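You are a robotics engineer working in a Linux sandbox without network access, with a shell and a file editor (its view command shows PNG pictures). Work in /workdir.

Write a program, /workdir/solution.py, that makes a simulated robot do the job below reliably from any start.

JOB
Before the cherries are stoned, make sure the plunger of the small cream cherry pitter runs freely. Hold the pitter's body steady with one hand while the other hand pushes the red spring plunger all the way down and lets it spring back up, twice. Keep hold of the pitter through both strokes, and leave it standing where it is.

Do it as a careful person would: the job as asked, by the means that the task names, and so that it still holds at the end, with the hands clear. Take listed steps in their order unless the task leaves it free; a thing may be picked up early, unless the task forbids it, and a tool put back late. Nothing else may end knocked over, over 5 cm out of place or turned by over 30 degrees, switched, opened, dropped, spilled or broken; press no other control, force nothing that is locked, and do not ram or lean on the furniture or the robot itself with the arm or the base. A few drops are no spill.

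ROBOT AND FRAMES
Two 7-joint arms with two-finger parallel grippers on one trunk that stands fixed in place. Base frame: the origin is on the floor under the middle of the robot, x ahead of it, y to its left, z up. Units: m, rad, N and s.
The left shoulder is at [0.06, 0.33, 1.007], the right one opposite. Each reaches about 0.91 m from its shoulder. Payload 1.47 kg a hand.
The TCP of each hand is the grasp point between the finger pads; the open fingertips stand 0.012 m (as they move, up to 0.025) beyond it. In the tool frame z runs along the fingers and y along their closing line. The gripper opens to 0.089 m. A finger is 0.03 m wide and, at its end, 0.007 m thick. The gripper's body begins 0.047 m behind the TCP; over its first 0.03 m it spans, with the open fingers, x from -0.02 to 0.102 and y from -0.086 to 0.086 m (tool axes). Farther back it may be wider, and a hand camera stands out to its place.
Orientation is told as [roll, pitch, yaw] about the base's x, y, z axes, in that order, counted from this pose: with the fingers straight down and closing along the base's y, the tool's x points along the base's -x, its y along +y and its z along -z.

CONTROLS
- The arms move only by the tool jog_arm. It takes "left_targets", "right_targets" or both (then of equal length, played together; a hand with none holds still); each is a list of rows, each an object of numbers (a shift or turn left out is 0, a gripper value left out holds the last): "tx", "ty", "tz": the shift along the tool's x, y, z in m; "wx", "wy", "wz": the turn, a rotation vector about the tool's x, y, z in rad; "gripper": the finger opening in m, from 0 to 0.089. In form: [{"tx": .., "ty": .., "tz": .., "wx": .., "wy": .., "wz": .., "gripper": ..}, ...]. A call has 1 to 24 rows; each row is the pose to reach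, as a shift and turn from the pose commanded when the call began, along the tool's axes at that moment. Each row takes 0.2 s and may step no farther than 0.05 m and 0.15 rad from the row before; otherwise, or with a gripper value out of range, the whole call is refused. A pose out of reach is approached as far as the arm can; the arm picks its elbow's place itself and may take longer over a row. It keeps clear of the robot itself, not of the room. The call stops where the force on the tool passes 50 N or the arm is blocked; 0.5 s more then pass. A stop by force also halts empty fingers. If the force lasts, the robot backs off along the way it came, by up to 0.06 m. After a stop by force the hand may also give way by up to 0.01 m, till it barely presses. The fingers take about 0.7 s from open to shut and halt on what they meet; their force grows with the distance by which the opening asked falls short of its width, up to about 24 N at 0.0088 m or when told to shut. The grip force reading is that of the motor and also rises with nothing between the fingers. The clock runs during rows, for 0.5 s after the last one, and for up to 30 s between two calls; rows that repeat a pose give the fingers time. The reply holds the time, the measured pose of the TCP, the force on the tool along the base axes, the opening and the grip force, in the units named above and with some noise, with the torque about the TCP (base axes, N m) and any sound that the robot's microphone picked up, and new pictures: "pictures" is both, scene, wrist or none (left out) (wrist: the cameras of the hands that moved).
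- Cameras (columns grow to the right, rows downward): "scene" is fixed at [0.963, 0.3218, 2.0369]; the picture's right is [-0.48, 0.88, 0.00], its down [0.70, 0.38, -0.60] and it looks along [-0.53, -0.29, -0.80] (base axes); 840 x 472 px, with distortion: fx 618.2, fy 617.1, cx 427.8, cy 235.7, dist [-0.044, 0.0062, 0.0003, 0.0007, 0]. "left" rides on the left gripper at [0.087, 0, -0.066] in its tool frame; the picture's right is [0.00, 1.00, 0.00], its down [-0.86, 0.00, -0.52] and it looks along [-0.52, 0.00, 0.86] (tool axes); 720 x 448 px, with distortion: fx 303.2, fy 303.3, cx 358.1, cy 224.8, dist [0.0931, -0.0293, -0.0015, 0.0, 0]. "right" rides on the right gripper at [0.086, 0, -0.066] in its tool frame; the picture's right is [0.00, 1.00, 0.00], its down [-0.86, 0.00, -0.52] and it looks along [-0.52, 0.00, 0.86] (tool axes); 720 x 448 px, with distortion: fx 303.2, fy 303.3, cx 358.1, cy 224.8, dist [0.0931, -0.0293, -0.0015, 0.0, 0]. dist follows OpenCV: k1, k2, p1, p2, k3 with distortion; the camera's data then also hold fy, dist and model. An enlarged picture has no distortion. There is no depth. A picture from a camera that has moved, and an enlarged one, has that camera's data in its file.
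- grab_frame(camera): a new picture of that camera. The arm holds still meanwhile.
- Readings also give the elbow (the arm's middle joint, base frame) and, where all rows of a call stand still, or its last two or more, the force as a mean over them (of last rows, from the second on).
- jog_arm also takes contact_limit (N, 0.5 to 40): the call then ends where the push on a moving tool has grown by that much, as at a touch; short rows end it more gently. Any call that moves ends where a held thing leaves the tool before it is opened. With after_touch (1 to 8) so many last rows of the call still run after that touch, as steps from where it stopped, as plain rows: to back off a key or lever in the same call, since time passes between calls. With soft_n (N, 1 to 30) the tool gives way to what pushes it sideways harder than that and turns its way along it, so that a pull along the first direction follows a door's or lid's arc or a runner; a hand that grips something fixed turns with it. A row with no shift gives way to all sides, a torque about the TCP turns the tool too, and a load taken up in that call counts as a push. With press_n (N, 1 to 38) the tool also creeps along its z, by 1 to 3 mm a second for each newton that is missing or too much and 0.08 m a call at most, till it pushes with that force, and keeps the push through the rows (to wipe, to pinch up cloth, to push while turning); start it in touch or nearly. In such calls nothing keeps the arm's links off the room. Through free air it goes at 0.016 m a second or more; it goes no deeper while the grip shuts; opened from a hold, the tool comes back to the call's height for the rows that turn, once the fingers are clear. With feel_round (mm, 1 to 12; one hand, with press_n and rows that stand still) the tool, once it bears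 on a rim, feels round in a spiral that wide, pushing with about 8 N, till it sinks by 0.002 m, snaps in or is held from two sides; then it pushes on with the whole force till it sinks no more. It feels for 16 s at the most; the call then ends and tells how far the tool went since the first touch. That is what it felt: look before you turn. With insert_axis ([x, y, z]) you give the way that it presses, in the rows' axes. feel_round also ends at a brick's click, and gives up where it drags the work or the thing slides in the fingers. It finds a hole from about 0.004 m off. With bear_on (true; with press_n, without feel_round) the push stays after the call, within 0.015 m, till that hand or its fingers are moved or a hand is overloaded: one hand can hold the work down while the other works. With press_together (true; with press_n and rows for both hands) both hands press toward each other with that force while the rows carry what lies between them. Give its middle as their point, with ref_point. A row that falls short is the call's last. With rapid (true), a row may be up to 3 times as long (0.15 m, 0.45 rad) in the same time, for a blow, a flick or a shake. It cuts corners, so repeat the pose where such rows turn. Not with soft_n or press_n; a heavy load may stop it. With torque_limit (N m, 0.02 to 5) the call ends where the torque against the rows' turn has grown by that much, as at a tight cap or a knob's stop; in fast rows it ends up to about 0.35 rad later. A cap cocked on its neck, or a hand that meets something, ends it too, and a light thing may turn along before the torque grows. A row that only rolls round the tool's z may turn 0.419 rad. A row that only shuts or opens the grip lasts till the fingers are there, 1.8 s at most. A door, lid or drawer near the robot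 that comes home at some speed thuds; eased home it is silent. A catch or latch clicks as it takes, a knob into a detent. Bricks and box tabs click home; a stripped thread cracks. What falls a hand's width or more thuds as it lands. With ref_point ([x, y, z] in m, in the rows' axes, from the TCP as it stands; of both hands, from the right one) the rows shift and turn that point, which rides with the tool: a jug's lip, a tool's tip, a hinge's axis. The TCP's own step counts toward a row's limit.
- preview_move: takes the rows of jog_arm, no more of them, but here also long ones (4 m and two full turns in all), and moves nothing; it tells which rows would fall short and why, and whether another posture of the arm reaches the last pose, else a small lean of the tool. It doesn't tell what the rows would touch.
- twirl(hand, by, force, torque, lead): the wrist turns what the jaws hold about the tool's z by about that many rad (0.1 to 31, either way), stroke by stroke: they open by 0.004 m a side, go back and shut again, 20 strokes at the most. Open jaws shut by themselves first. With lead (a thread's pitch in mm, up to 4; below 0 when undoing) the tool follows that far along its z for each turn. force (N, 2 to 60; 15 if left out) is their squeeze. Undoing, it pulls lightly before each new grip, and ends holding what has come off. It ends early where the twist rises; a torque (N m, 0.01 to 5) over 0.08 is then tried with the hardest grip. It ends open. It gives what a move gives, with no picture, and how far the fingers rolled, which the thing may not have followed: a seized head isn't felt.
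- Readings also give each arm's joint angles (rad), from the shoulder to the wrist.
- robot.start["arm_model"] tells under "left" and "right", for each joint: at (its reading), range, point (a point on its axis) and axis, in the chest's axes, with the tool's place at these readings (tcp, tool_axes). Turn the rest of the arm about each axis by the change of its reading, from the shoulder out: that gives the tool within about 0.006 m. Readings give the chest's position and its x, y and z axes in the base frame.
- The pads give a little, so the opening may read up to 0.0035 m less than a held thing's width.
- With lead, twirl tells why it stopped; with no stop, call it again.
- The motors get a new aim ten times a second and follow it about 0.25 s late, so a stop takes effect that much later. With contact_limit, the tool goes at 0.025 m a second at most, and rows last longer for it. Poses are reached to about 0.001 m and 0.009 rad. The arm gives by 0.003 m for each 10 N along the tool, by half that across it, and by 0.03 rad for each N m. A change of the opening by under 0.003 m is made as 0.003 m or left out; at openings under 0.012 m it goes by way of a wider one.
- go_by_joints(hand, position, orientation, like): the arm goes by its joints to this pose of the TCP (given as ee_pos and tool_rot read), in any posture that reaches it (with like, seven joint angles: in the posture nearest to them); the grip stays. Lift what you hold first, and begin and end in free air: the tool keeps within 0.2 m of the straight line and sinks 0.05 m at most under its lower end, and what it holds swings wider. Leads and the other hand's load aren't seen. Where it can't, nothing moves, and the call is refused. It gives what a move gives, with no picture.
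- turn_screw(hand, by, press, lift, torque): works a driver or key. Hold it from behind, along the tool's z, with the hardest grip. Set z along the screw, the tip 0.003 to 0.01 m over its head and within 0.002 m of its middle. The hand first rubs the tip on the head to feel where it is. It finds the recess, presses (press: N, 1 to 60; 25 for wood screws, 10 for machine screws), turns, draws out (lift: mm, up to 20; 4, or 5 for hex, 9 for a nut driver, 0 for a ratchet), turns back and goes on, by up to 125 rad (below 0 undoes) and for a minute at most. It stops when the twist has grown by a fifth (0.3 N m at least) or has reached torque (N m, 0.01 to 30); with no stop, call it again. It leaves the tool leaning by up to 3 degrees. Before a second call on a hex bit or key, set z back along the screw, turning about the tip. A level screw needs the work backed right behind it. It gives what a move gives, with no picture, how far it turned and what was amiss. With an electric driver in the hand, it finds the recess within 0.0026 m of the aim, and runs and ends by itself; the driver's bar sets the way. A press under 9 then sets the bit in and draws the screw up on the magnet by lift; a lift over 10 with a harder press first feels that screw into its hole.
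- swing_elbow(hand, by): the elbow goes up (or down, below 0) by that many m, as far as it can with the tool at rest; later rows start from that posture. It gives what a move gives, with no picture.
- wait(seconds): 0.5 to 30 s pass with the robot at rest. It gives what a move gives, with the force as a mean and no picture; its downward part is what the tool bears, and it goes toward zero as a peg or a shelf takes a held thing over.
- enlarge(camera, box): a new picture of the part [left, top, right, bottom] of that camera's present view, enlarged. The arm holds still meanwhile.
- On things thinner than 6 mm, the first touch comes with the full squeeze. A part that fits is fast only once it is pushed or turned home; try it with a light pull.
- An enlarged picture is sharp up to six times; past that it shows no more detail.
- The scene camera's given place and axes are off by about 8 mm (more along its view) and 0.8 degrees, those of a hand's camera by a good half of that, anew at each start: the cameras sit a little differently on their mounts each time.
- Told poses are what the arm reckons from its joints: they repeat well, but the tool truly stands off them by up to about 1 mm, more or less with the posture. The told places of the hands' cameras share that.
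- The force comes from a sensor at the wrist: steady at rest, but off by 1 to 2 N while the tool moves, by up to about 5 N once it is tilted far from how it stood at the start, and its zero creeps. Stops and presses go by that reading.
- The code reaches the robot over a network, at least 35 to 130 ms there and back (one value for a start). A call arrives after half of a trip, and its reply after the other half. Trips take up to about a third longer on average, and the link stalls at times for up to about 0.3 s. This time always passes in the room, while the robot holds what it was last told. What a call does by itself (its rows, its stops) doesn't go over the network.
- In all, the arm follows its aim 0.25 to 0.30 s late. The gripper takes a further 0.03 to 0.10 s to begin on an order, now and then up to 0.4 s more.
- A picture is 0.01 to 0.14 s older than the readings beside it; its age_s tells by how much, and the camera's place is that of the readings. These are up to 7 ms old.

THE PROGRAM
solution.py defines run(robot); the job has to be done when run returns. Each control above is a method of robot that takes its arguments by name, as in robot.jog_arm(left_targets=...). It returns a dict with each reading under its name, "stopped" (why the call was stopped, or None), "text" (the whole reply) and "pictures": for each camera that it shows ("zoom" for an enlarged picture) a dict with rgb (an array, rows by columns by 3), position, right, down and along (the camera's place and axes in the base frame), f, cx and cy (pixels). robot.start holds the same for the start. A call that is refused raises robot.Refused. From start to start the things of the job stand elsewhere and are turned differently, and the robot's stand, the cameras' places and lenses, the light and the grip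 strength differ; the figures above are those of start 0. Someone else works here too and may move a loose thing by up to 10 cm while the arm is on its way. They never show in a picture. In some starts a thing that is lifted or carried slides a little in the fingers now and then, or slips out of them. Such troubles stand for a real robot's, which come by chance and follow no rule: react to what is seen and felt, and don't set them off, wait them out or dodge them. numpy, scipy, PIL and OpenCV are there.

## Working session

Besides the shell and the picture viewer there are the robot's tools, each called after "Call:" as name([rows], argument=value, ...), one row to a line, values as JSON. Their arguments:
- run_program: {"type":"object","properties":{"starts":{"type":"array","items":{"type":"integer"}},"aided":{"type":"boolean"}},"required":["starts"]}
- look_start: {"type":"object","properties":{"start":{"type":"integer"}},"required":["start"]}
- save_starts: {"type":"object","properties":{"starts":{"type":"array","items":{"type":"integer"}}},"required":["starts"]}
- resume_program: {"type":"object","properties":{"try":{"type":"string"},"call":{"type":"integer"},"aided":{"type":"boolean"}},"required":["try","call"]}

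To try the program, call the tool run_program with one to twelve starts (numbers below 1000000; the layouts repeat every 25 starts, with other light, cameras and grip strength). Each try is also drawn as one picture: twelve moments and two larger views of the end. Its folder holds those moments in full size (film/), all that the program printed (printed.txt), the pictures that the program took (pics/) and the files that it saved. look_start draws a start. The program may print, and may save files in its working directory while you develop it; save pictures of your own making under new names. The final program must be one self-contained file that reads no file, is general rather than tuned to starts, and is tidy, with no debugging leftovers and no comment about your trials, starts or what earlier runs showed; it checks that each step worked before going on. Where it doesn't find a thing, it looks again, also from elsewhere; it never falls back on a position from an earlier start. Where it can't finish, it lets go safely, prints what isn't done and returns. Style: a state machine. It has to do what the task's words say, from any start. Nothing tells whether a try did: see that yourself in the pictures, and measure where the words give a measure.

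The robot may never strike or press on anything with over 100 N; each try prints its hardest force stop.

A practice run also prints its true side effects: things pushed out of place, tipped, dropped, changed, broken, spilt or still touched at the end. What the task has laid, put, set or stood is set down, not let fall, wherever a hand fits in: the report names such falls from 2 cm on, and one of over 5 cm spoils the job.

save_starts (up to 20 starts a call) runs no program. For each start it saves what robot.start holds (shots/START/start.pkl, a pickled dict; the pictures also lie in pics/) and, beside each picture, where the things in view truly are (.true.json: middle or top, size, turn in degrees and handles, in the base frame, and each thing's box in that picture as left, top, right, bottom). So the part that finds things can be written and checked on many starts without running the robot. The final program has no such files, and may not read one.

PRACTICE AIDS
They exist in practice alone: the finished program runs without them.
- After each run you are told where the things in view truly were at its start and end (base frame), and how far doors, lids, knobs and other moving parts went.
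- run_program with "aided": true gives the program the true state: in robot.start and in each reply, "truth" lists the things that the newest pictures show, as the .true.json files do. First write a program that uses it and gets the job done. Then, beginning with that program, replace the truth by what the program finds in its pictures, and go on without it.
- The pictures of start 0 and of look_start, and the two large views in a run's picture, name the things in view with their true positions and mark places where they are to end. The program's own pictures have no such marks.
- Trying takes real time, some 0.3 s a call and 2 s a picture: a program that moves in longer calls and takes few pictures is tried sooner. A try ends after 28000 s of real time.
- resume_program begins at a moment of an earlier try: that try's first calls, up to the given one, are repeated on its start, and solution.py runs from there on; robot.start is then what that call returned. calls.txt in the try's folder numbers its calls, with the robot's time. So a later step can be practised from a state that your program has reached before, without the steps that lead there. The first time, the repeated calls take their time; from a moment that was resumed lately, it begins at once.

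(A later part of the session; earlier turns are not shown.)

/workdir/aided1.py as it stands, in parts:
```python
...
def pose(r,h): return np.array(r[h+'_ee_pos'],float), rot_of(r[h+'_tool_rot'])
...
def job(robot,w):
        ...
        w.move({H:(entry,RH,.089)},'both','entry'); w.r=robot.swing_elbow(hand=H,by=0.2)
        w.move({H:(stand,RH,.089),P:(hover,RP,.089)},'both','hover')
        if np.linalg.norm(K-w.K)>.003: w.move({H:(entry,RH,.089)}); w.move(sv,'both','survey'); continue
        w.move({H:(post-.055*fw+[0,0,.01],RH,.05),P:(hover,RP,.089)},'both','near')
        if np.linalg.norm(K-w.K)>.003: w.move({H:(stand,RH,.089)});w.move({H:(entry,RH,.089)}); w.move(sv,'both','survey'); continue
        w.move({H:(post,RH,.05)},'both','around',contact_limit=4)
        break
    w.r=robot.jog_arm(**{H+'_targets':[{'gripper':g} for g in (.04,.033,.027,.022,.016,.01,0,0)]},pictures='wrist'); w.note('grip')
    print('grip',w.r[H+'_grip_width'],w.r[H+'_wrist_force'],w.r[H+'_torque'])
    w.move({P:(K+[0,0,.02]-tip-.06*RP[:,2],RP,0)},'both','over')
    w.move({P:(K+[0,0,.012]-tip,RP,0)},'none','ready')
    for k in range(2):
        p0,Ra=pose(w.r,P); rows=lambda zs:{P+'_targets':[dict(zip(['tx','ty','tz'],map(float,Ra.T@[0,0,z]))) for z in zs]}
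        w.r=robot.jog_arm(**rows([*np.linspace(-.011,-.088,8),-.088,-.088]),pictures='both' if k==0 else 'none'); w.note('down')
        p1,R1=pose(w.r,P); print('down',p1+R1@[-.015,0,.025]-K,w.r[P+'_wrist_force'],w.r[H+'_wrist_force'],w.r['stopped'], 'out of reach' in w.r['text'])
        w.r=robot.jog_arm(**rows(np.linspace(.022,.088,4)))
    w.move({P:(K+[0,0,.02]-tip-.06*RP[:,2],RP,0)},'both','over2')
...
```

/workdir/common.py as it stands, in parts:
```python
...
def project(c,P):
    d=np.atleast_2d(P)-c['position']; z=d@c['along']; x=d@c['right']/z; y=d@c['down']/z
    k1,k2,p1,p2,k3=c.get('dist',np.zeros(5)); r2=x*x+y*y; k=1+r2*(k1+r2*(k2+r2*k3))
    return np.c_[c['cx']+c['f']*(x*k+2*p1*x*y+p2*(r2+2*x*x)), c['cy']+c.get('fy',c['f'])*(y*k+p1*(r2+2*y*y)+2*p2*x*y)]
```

View /workdir/view/a.png

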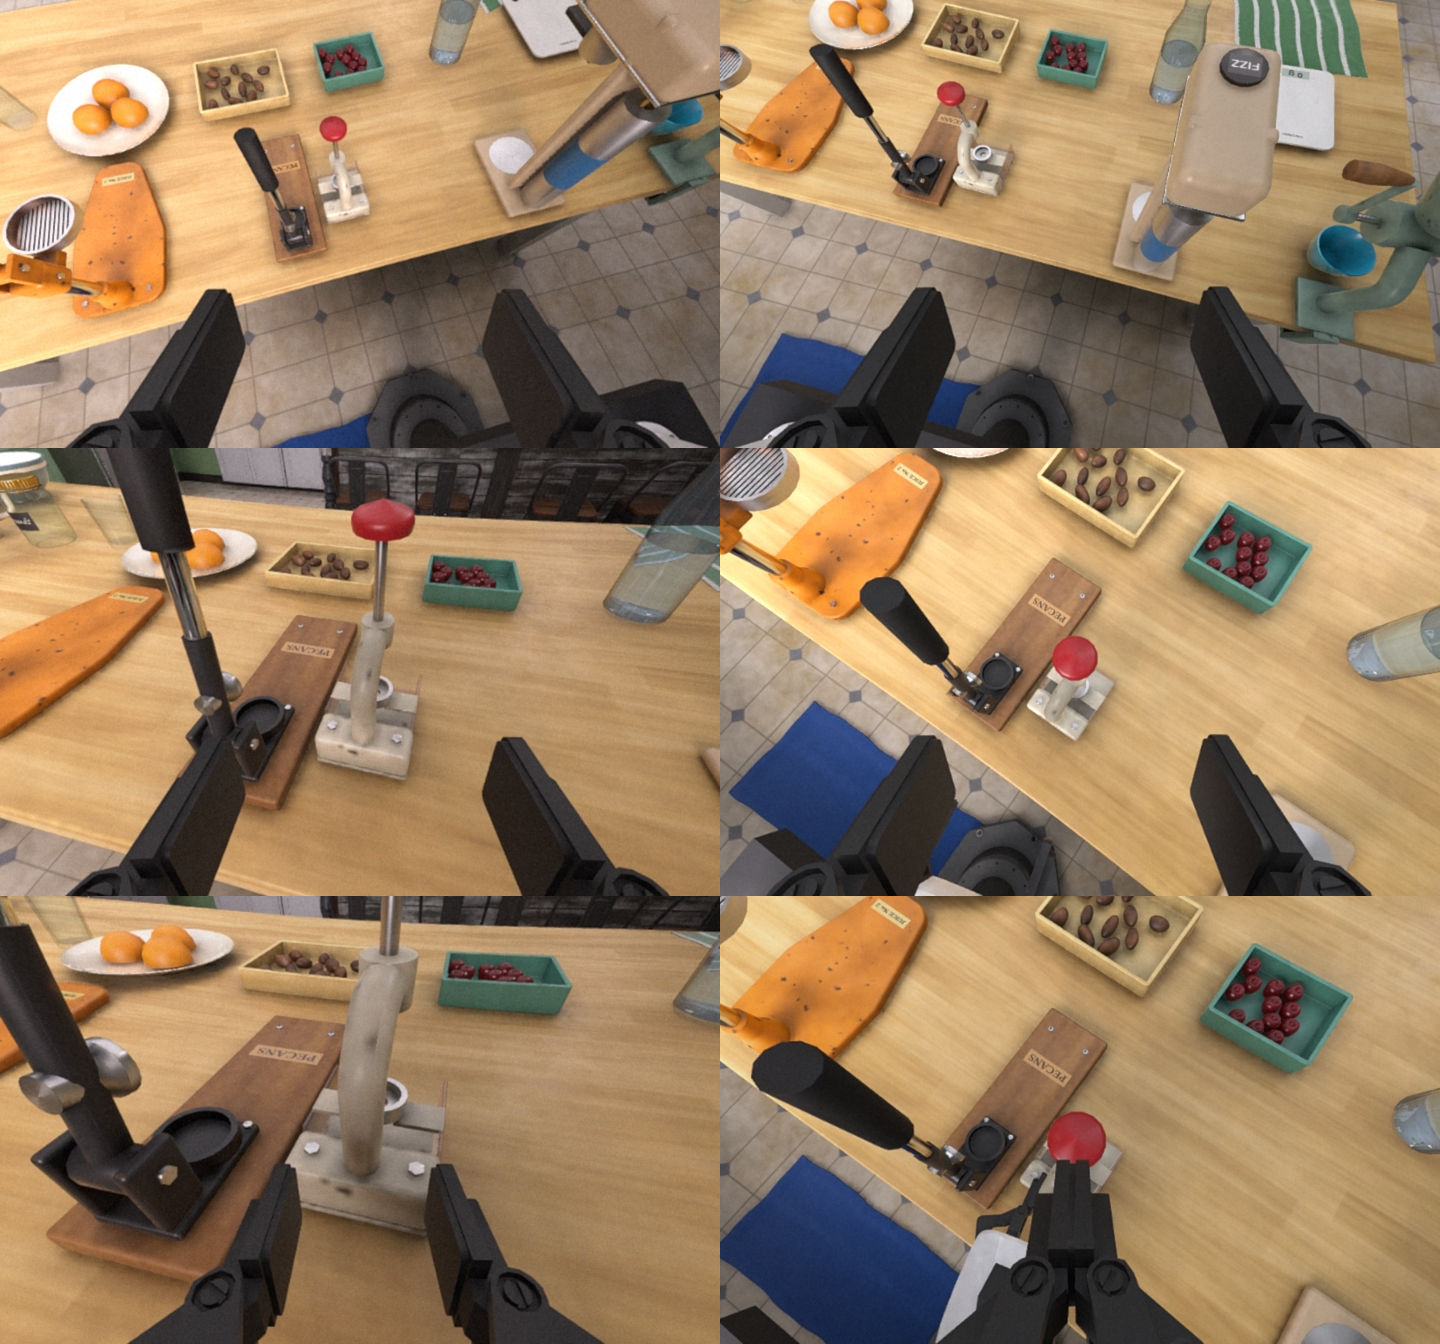

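```bash
cd /workdir; cat > data.py <<'E'
import pickle,glob,re,numpy as np
def load(pats=('runs/010_start*','runs/011_start*')):
    out={}
    for pat in pats:
      for d in sorted(glob.glob(pat)):
        L=dict(pickle.load(open(d+'/log.pkl','rb')))
        T={t['name']:t for t in L['start']['truth']}
        L['K']=np.array(T['pitter plunger']['handles'][0]); L['T']=T
        L['H']=[k for k in L['grip']['pictures']][0]; L['P']='left' if L['H']=='right' else 'right'
        out[int(d.split('start')[1])]=L
    return out
E
cat > vis.py <<'E'
from common import *
def red_blobs(cam):
    rgb=cv2.GaussianBlur(cam['rgb'].astype(np.float32),(0,0),0.7)
    r,g,b=rgb[...,0],rgb[...,1],rgb[...,2]
    mask=((r>1.9*g)&(r>1.6*b)&(r>45)&(g-b<0.16*(r-b))).astype(np.uint8)
    mask=cv2.morphologyEx(mask,cv2.MORPH_OPEN,np.ones((3,3),np.uint8))
    out=[]
    for c in cv2.findContours(mask,cv2.RETR_EXTERNAL,cv2.CHAIN_APPROX_NONE)[0]:
        hull=cv2.convexHull(c); a=cv2.contourArea(hull)
        if a<60: continue
        m=cv2.moments(hull); out.append((m['m10']/m['m00'],m['m01']/m['m00'],a,cv2.contourArea(c)/a,hull))
    return out,mask
E
python3 - <<'E'
from data import *; from vis import *
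np.set_printoptions(precision=1,suppress=True,linewidth=200)
Dt=load()
for t in ('survey','entry','hover','near','around','grip','over2'): print(t,Dt[15][t]['right_wrist_force'],Dt[15][t]['right_torque'])
tiles=[]
for n,L in Dt.items():
    s='%3d'%n; row=[]
    for t,h in (('survey','left'),('survey','right'),('survey','scene'),('hover',L['H']),('hover',L['P']),('over',L['P'])):
        c=L[t]['pictures'][h]; B,m=red_blobs(c); K=L['K']-[0,0,.011]; u=project(c,K)[0]; dist=(K-c['position'])@c['along']
        b=min(B,key=lambda b:np.hypot(b[0]-u[0],b[1]-u[1]))
        s+=' | %s n%d'%((np.array(b[:2])-u)*dist/c['f']*1000,len(B))
        r=int(.035*c['f']/dist); im=np.pad(c['rgb'],((99,99),(99,99),(0,0))); x,y=int(b[0])+99,int(b[1])+99
        crop=cv2.resize(im[y-r:y+r,x-r:x+r],(120,120),interpolation=cv2.INTER_CUBIC); cv2.polylines(crop,[((b[4][:,0]+99.5-[x-r,y-r])*60/r).astype(np.int32)],True,(0,255,0),1); row.append(crop)
    print(s); tiles.append(np.vstack(row))
cv2.imwrite('view/a.png',np.hstack(tiles)[...,::-1])
E
```

```text
survey [0.8, 2.1, -1.7] [-0.17, -0.15, -0.23]
entry [1.7, 3.0, -1.6] [-0.19, -0.2, -0.51]
hover [1.6, 2.9, -1.9] [-0.19, -0.25, -0.48]
near [1.5, 2.8, -1.5] [-0.18, -0.2, -0.47]
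around [1.5, 3.0, -1.7] [-0.2, -0.21, -0.5]
grip [2.5, 2.5, -1.0] [-0.09, -0.15, -0.55]
over2 [2.3, 1.8, -1.0] [-0.12, -0.16, -0.56]
  0 | [-0.6  6.7] n3 | [-1.   6.7] n3 | [10.7 13.2] n3 | [-2.8 10.2] n2 | [-1.   5.6] n3 | [-1.1  5.7] n3
 19 | [ 4.1 -0.1] n3 | [-0.1  5.1] n3 | [-2.7  5.2] n5 | [1.8 1.2] n3 | [-1.3  0.8] n3 | [-1.3 -0.9] n4
  2 | [1.1 1.4] n3 | [1.4 7.2] n2 | [-3.8 -1. ] n10 | [-0.6  7.5] n3 | [ 1.8 -0.4] n4 | [ 3.1 -1.7] n5
 20 | [ 1.9 -8.5] n3 | [-2.2 -3.4] n3 | [ -2.5 -11.7] n1 | [0.  4.3] n3 | [ 0.8 -6.5] n4 | [ 1.7 -6.7] n4
 10 | [8.8 2. ] n3 | [-1.1 -1.3] n3 | [-0.7  4.7] n3 | [9.  3.4] n3 | [ 3.  -0.1] n4 | [ 3.3 -1.1] n4
 11 | [-3.3  1.5] n3 | [-5.  -7.6] n3 | [-14.    0.8] n7 | [-3.8 -6.2] n3 | [-0.8 -0.2] n4 | [-0.8 -0.4] n4
 15 | [6.1 4.3] n3 | [ 4.4 10.6] n3 | [4.2 0.6] n7 | [ 6.3 10.7] n4 | [1.3 1.3] n3 | [1.6 0.8] n3
 18 | [-0.2 -2.7] n3 | [-3.4  7.6] n3 | [-10.5  -2.1] n1 | [-0.9 -3.4] n3 | [-3.5  3. ] n3 | [-4.4  1.6] n4
 21 | [1.9 3.7] n3 | [ 0.3 -1.5] n3 | [-6.4 -5.3] n3 | [-0.5 -5.8] n3 | [3.8 1.5] n3 | [4.4 0.4] n3
  4 | [-1.8 -7.2] n3 | [-4.2  3. ] n3 | [-2.7 -0.3] n1 | [-1.  -4.1] n3 | [-0.5  1.3] n3 | [-0.9  0.3] n4
  7 | [-3.3 -3.2] n3 | [0.8 0.8] n3 | [12.8 -7.9] n4 | [-1.   3.8] n3 | [-4.5 -0.8] n4 | [-3.7 -0.2] n4
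  8 | [-0.6 -5.7] n3 | [ 3.7 -1. ] n3 | [-16.5  10.7] n1 | [3.3 3.8] n3 | [ 0.1 -5.4] n3 | [ 1.  -6.6] n4
```

View /workdir/view/a.png

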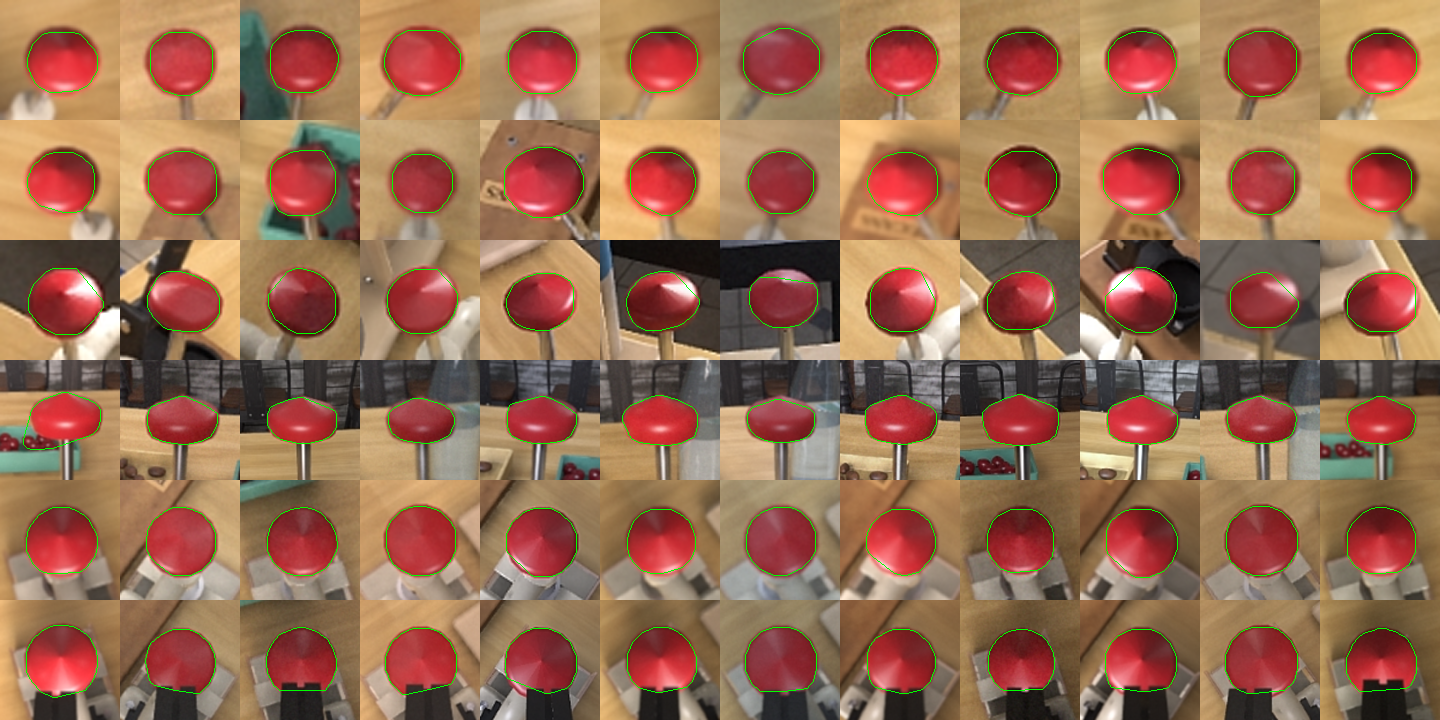

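```bash
cd /workdir; python3 - <<'E'
from data import *; from vis import *
Dt=load(); tiles=[]
for n,h,t in ((7,'left','hover'),(19,'right','hover'),(8,'left','survey')):
    L=Dt[n]; c=L[t]['pictures'][h]; p,R=pose(L[t],h); S=4
    im=cv2.resize((255*(c['rgb']/255.)**.5).astype(np.uint8),None,fx=S,fy=S,interpolation=cv2.INTER_CUBIC)
    for s in (1,-1):
        for y in (.0445,.0515):
            pts=np.array([[.015,s*y,-.02],[.015,s*y,.012],[-.015,s*y,.012],[-.015,s*y,-.02]])
            cv2.polylines(im,[((project(c,pts@R.T+p)+.5)*S).astype(np.int32)],False,(0,255,0) if y<.05 else (255,255,0),1)
    tiles.append(np.vstack([im[260*S:410*S,140*S:265*S],im[260*S:410*S,455*S:580*S]]))
    print(R.T@(c['position']-p),R.T@c['along'])
cv2.imwrite('view/a.png',np.hstack(tiles)[...,::-1])
E
```

```text
[ 0.08651077 -0.00014458 -0.06595495] [-5.16512078e-01 -3.34254270e-04  8.56198517e-01]
[ 0.08536508  0.00091315 -0.0650489 ] [-0.51903342  0.00096712  0.85470015]
[ 8.68654599e-02 -8.36848061e-05 -6.57111473e-02] [-0.51642057  0.0013939   0.85629205]
```

View /workdir/view/a.png

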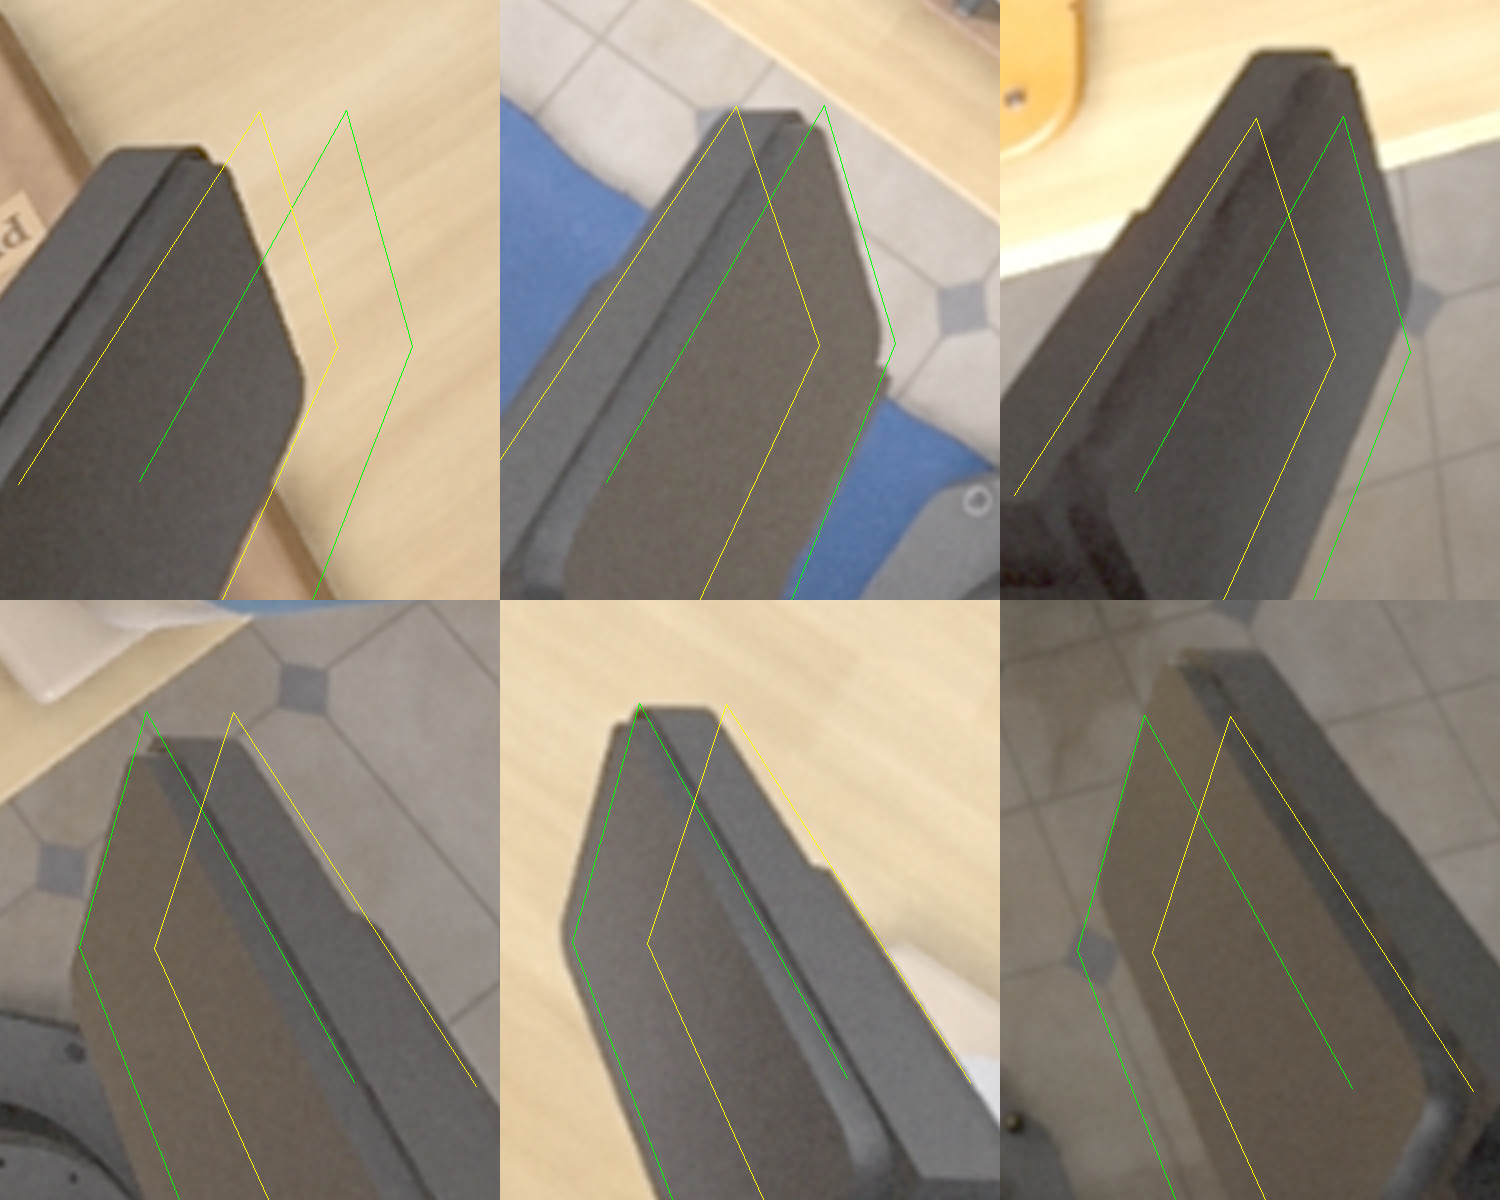

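```bash
cd /workdir; cat > vis.py <<'E'
from common import *
from scipy.optimize import least_squares, minimize
from scipy.ndimage import map_coordinates

def project(cam, points):
    offset = np.asarray(points) - cam["position"]
    depth = np.maximum(offset @ cam["along"], 1e-3)
    x, y = offset @ cam["right"] / depth, offset @ cam["down"] / depth
    k1, k2, p1, p2, k3 = cam["dist"]
    r2 = np.minimum(x * x + y * y, 2.5)
    gain = 1 + r2 * (k1 + r2 * (k2 + r2 * k3))
    u = x * gain + 2 * p1 * x * y + p2 * (r2 + 2 * x * x)
    v = y * gain + p1 * (r2 + 2 * y * y) + 2 * p2 * x * y
    return np.stack([cam["cx"] + cam["f"] * u, cam["cy"] + cam["fy"] * v], -1)

def ray(cam, pixel):
    lens = np.array([[cam["f"], 0, cam["cx"]], [0, cam["fy"], cam["cy"]], [0, 0, 1]])
    x, y = cv2.undistortPoints(np.array([[pixel]], float), lens, np.array(cam["dist"], float))[0, 0]
    way = cam["along"] + x * cam["right"] + y * cam["down"]
    return way / np.linalg.norm(way)

def sample(image, pixels):
    return map_coordinates(image, [pixels[..., 1], pixels[..., 0]], order=1, mode="nearest")

def axes_of(cam): return np.c_[cam["right"], cam["down"], cam["along"]]

def remount(cam, error):
    axes = axes_of(cam)
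    turned = axes @ Rot.from_rotvec(error[3:]).as_matrix()
    return dict(cam, position=cam["position"] + axes @ error[:3], right=turned[:, 0], down=turned[:, 1], along=turned[:, 2])

FM=dict(pad=.0,tip=.0115,low=-.015,top=.0125,outer=.0515-.0445,topx=.015)
def finger_outline(opening, margin, m=FM):
    inner, outer = [], []
    y=opening/2
    for side in (1, -1):
        edges = [((.013, y, m['tip']), (-.011, y, m['tip']), (0, 0, 1), 14),
                 ((m['low'], y, .008), (m['low'], y, -.012), (-1, 0, 0), 12),
                 ((m['topx'], y + .003, m['top']), (m['topx'], y + .006, m['top']), (0, 0, 1), 8),
                 ((m['topx'], y + m['outer'], .011), (m['topx'], y + m['outer'], .002), (0, 1, 0), 10)]
        for a, b, out, count in edges:
            line = np.linspace(a, b, count)
            step = margin * np.array(out) * (1 if out[1] else 2.5 if count>8 else 1)
            inner.append((line - step) * [1, side, 1]); outer.append((line + step) * [1, side, 1])
    return np.vstack(inner), np.vstack(outer)

def find_mount_error(replies, hand, m=FM, x0=None):
    place, turn = pose(replies[-1], hand)
    cam = replies[-1]["pictures"][hand]; opening=replies[-1][hand+'_grip_width']
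    greys = [np.log(cv2.GaussianBlur(r["pictures"][hand]["rgb"].astype(np.float32).mean(2), (0, 0), 1.0) + 8) for r in replies]
    def contrast(view, margin, shift=0):
        inner, outer = (project(view, p @ turn.T + place - shift) for p in finger_outline(opening, margin, m))
        return np.mean([np.tanh(2 * (sample(g, outer) - sample(g, inner))).mean(-1) for g in greys], 0)
    if x0 is None:
        steps = np.arange(-.015, .0151, .0015)
        shifts = np.stack(np.meshgrid(steps, steps, steps), -1).reshape(-1, 3)
        scores = contrast(cam, .0012, (shifts @ axes_of(cam).T)[:, None])
        x0=np.r_[shifts[scores.argmax()], 0, 0, 0]
    spread = np.repeat([.004, .005], 3)
    cost = lambda e: -contrast(remount(cam, e * spread), .0005) + .002 * (e[3:] ** 2).sum()
    fit = minimize(cost, x0 / spread, method="Nelder-Mead", options=dict(initial_simplex=x0/spread+np.r_[np.zeros((1,6)),.3*np.eye(6)],xatol=.01,fatol=1e-4))
    return fit.x * spread, -fit.fun

PROFILE=np.array([(0,0),(.0185,-.0085),(.021,-.014),(.0195,-.021),(.014,-.026)])
def knob_shape(prof):
    a=np.linspace(0,2*np.pi,24,endpoint=False)
    return np.vstack([np.c_[r*np.cos(a),r*np.sin(a),np.full(24,z)] for r,z in prof])
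KNOB=knob_shape(PROFILE)
NORMALS=np.array([(np.cos(a),np.sin(a)) for a in np.linspace(0,2*np.pi,48,endpoint=False)])
def red_outlines(cam):
    r, g, b = cv2.split(cv2.GaussianBlur(cam["rgb"].astype(np.float32), (0, 0), 0.7))
    mask = ((r > 1.8 * g) & (r > 1.5 * b) & (r > 35) & (g - b < 0.2 * (r - b))).astype(np.uint8)
    mask = cv2.morphologyEx(mask, cv2.MORPH_OPEN, np.ones((3, 3), np.uint8))
    return [c[:, 0].astype(float) for c in cv2.findContours(mask, cv2.RETR_EXTERNAL, cv2.CHAIN_APPROX_NONE)[0] if cv2.contourArea(c) > 120]
def misfit(cam,outline,top,K=None):
    reach=(project(cam,top+(KNOB if K is None else K))@NORMALS.T).max(0)
    return (outline@NORMALS.T-reach).max(1)+0.7
E
cat > t1.py <<'E'
from data import *; from vis import *; import time
np.set_printoptions(precision=1,suppress=True,linewidth=200)
Dt=load(); E={}; res=[]
for n,L in Dt.items():
    s='%3d'%n
    for h in (L['H'],L['P']):
        t0=time.time(); e,q=find_mount_error([L['start'],L['survey']],h); E[n,h]=e
        s+=' || %s %s %.2f'%(e[:3]*1000,np.degrees(e[3:]),q)
        for t in ('survey','hover'):
            c=remount(L[t]['pictures'][h],e); u=project(c,L['K']-[0,0,.014])
            o=min(red_outlines(c),key=lambda o:np.linalg.norm(o.mean(0)-u))
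            f=least_squares(lambda p:misfit(c,o,p),L['K'],loss='cauchy',f_scale=.7,x_scale=.001)
            d=axes_of(c).T@(f.x-L['K']); v=axes_of(c).T@(L['K']-c['position']); d[:2]-=d[2]*v[:2]/v[2]
            s+=' %s'%(d*1000); res.append(d*1000)
    print(s)
res=np.array(res).reshape(-1,4,3); print(res.mean(0),res.std(0),time.time()-t0); print(np.mean(list(E.values()),0)*1000,np.std(list(E.values()),0)*1000)
pickle.dump(E,open('E.pkl','wb'))
E
python3 t1.py
```

```text
  0 || [ 1.1 -5.4  1.7] [-0.2 -0.3 -0.4] 0.68 [-2.9  1.8 19.5] [-0.4  0.7  6.9] || [ 2.5 -5.5  4.5] [-0.2 -0.   0.1] 0.61 [ 1.6  1.  11.7] [1.4 0.2 2.7]
 19 || [-2.5 -0.2  2.2] [ 0.  0. -0.] 0.79 [ 1.6 -2.6 13.5] [-2.6 -1.4 26.7] || [ 1.  -0.5 -0. ] [0.1 0.  0.1] 0.76 [-0.2  0.9 15.9] [-0.4 -0.9  2.2]
  2 || [ 0.8 -0.9 -6.1] [-0.  -0.  -0.1] 0.75 [0.4 0.3 6.8] [-3.2  1.  32.5] || [-2.2 -0.2 -0.7] [-0.1  0.1  0.2] 0.82 [ 0.9 -0.7 13.1] [ 0.1 -1.2  1.7]
 20 || [  0.5   1.6 -11.8] [ 0.   0.  -0.1] 0.80 [-1.4 -6.  22.3] [-0.5 -3.3 14.4] || [-2.6  3.7  8.6] [-0.2  0.2  0.3] 0.78 [-1.5 -2.1 12. ] [-0.8 -2.3  1.8]
 10 || [-7.8 -0.1 -1.2] [ 0.  -0.   0.2] 0.74 [ 1.3 -0.5  5.2] [-0.1 -0.8 27.3] || [-4.9 -1.2  4.8] [-0.1  0.1 -0.3] 0.69 [-5.  -1.8 -9.4] [-1.8 -1.2 -0.3]
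 11 || [3.1 3.4 4.7] [-0. -0.  0.] 0.83 [-2.1 -4.7 23.2] [ 0.1 -2.8  6.6] || [ 1.2 -2.  -3.2] [-0.1  0.1 -0.1] 0.67 [ 1.1 -3.3 19. ] [ 1.2 -2.5  2.6]
 15 || [-5.6 -4.4 -3.5] [-0.1 -0.  -0.4] 0.80 [-0.9  3.6 13.1] [-3.5  3.1 42.7] || [-1.4 -0.8 10.8] [ 0.1  0.2 -0.3] 0.75 [ 1.6  2.9 29.3] [ 0.7 -0.3  9.4]
 18 || [ 1.   4.4 -0.3] [-0.1  0.   0. ] 0.72 [1.1 0.4 1.3] [-0.2 -1.1 15.9] || [ 1.2 -3.3 -1.5] [-0.1 -0.1  0.4] 0.59 [-3.7  0.7 10.4] [-3.  -0.6  3. ]
 21 || [-0.7  2.1 11.8] [-0.1  0.1  0.3] 0.73 [ 1.4  0.7 10.3] [-0.1 -0.5  5.3] || [-3.7 -2.5 -8.8] [-0.   0.  -0.2] 0.81 [ 2.4 -3.5 14.2] [ 0.4 -2.4  2. ]
  4 || [2.3 4.1 0. ] [-0.2 -0.1 -0.5] 0.57 [-1.4 -3.4  3.1] [-1.3 -2.1 24.2] || [ 0.  -1.3  7.7] [-0.  0.  0.] 0.52 [-1.4  2.2 17.1] [-0.7 -0.3  2.9]
  7 || [ 0.   0.5 -4.1] [ 0.1  0.1 -0.3] 0.80 [ 0.7 -3.2 22.9] [-1.4 -1.6  9.2] || [ 5.1 -0.8 10.8] [-0.2  0.2  0.3] 0.78 [ 1.9 -0.1 12.2] [ 1.7 -1.1  2.3]
  8 || [-2.7  0.8 -6.2] [-0.  -0.2 -0.2] 0.69 [-2.8 -3.  37.1] [-0.7 -1.5  5.7] || [-1.1  5.8  2.4] [-0.1 -0.  -0.1] 0.71 [-2.1 -0.1 23.3] [-1.4  0.2  4.6]
[[-0.4 -1.4 14.8]
 [-1.2 -0.9 18.1]
 [-0.4 -0.3 14.1]
 [-0.2 -1.   2.9]] [[ 1.6  2.7 10. ]
 [ 1.2  1.7 11.8]
 [ 2.3  1.9  8.8]
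 [ 1.3  0.9  2.2]] 0.3395547866821289
[-0.6 -0.1  1.  -1.2  0.3 -0.8] [2.9 2.9 6.1 1.5 1.8 4.2]
```

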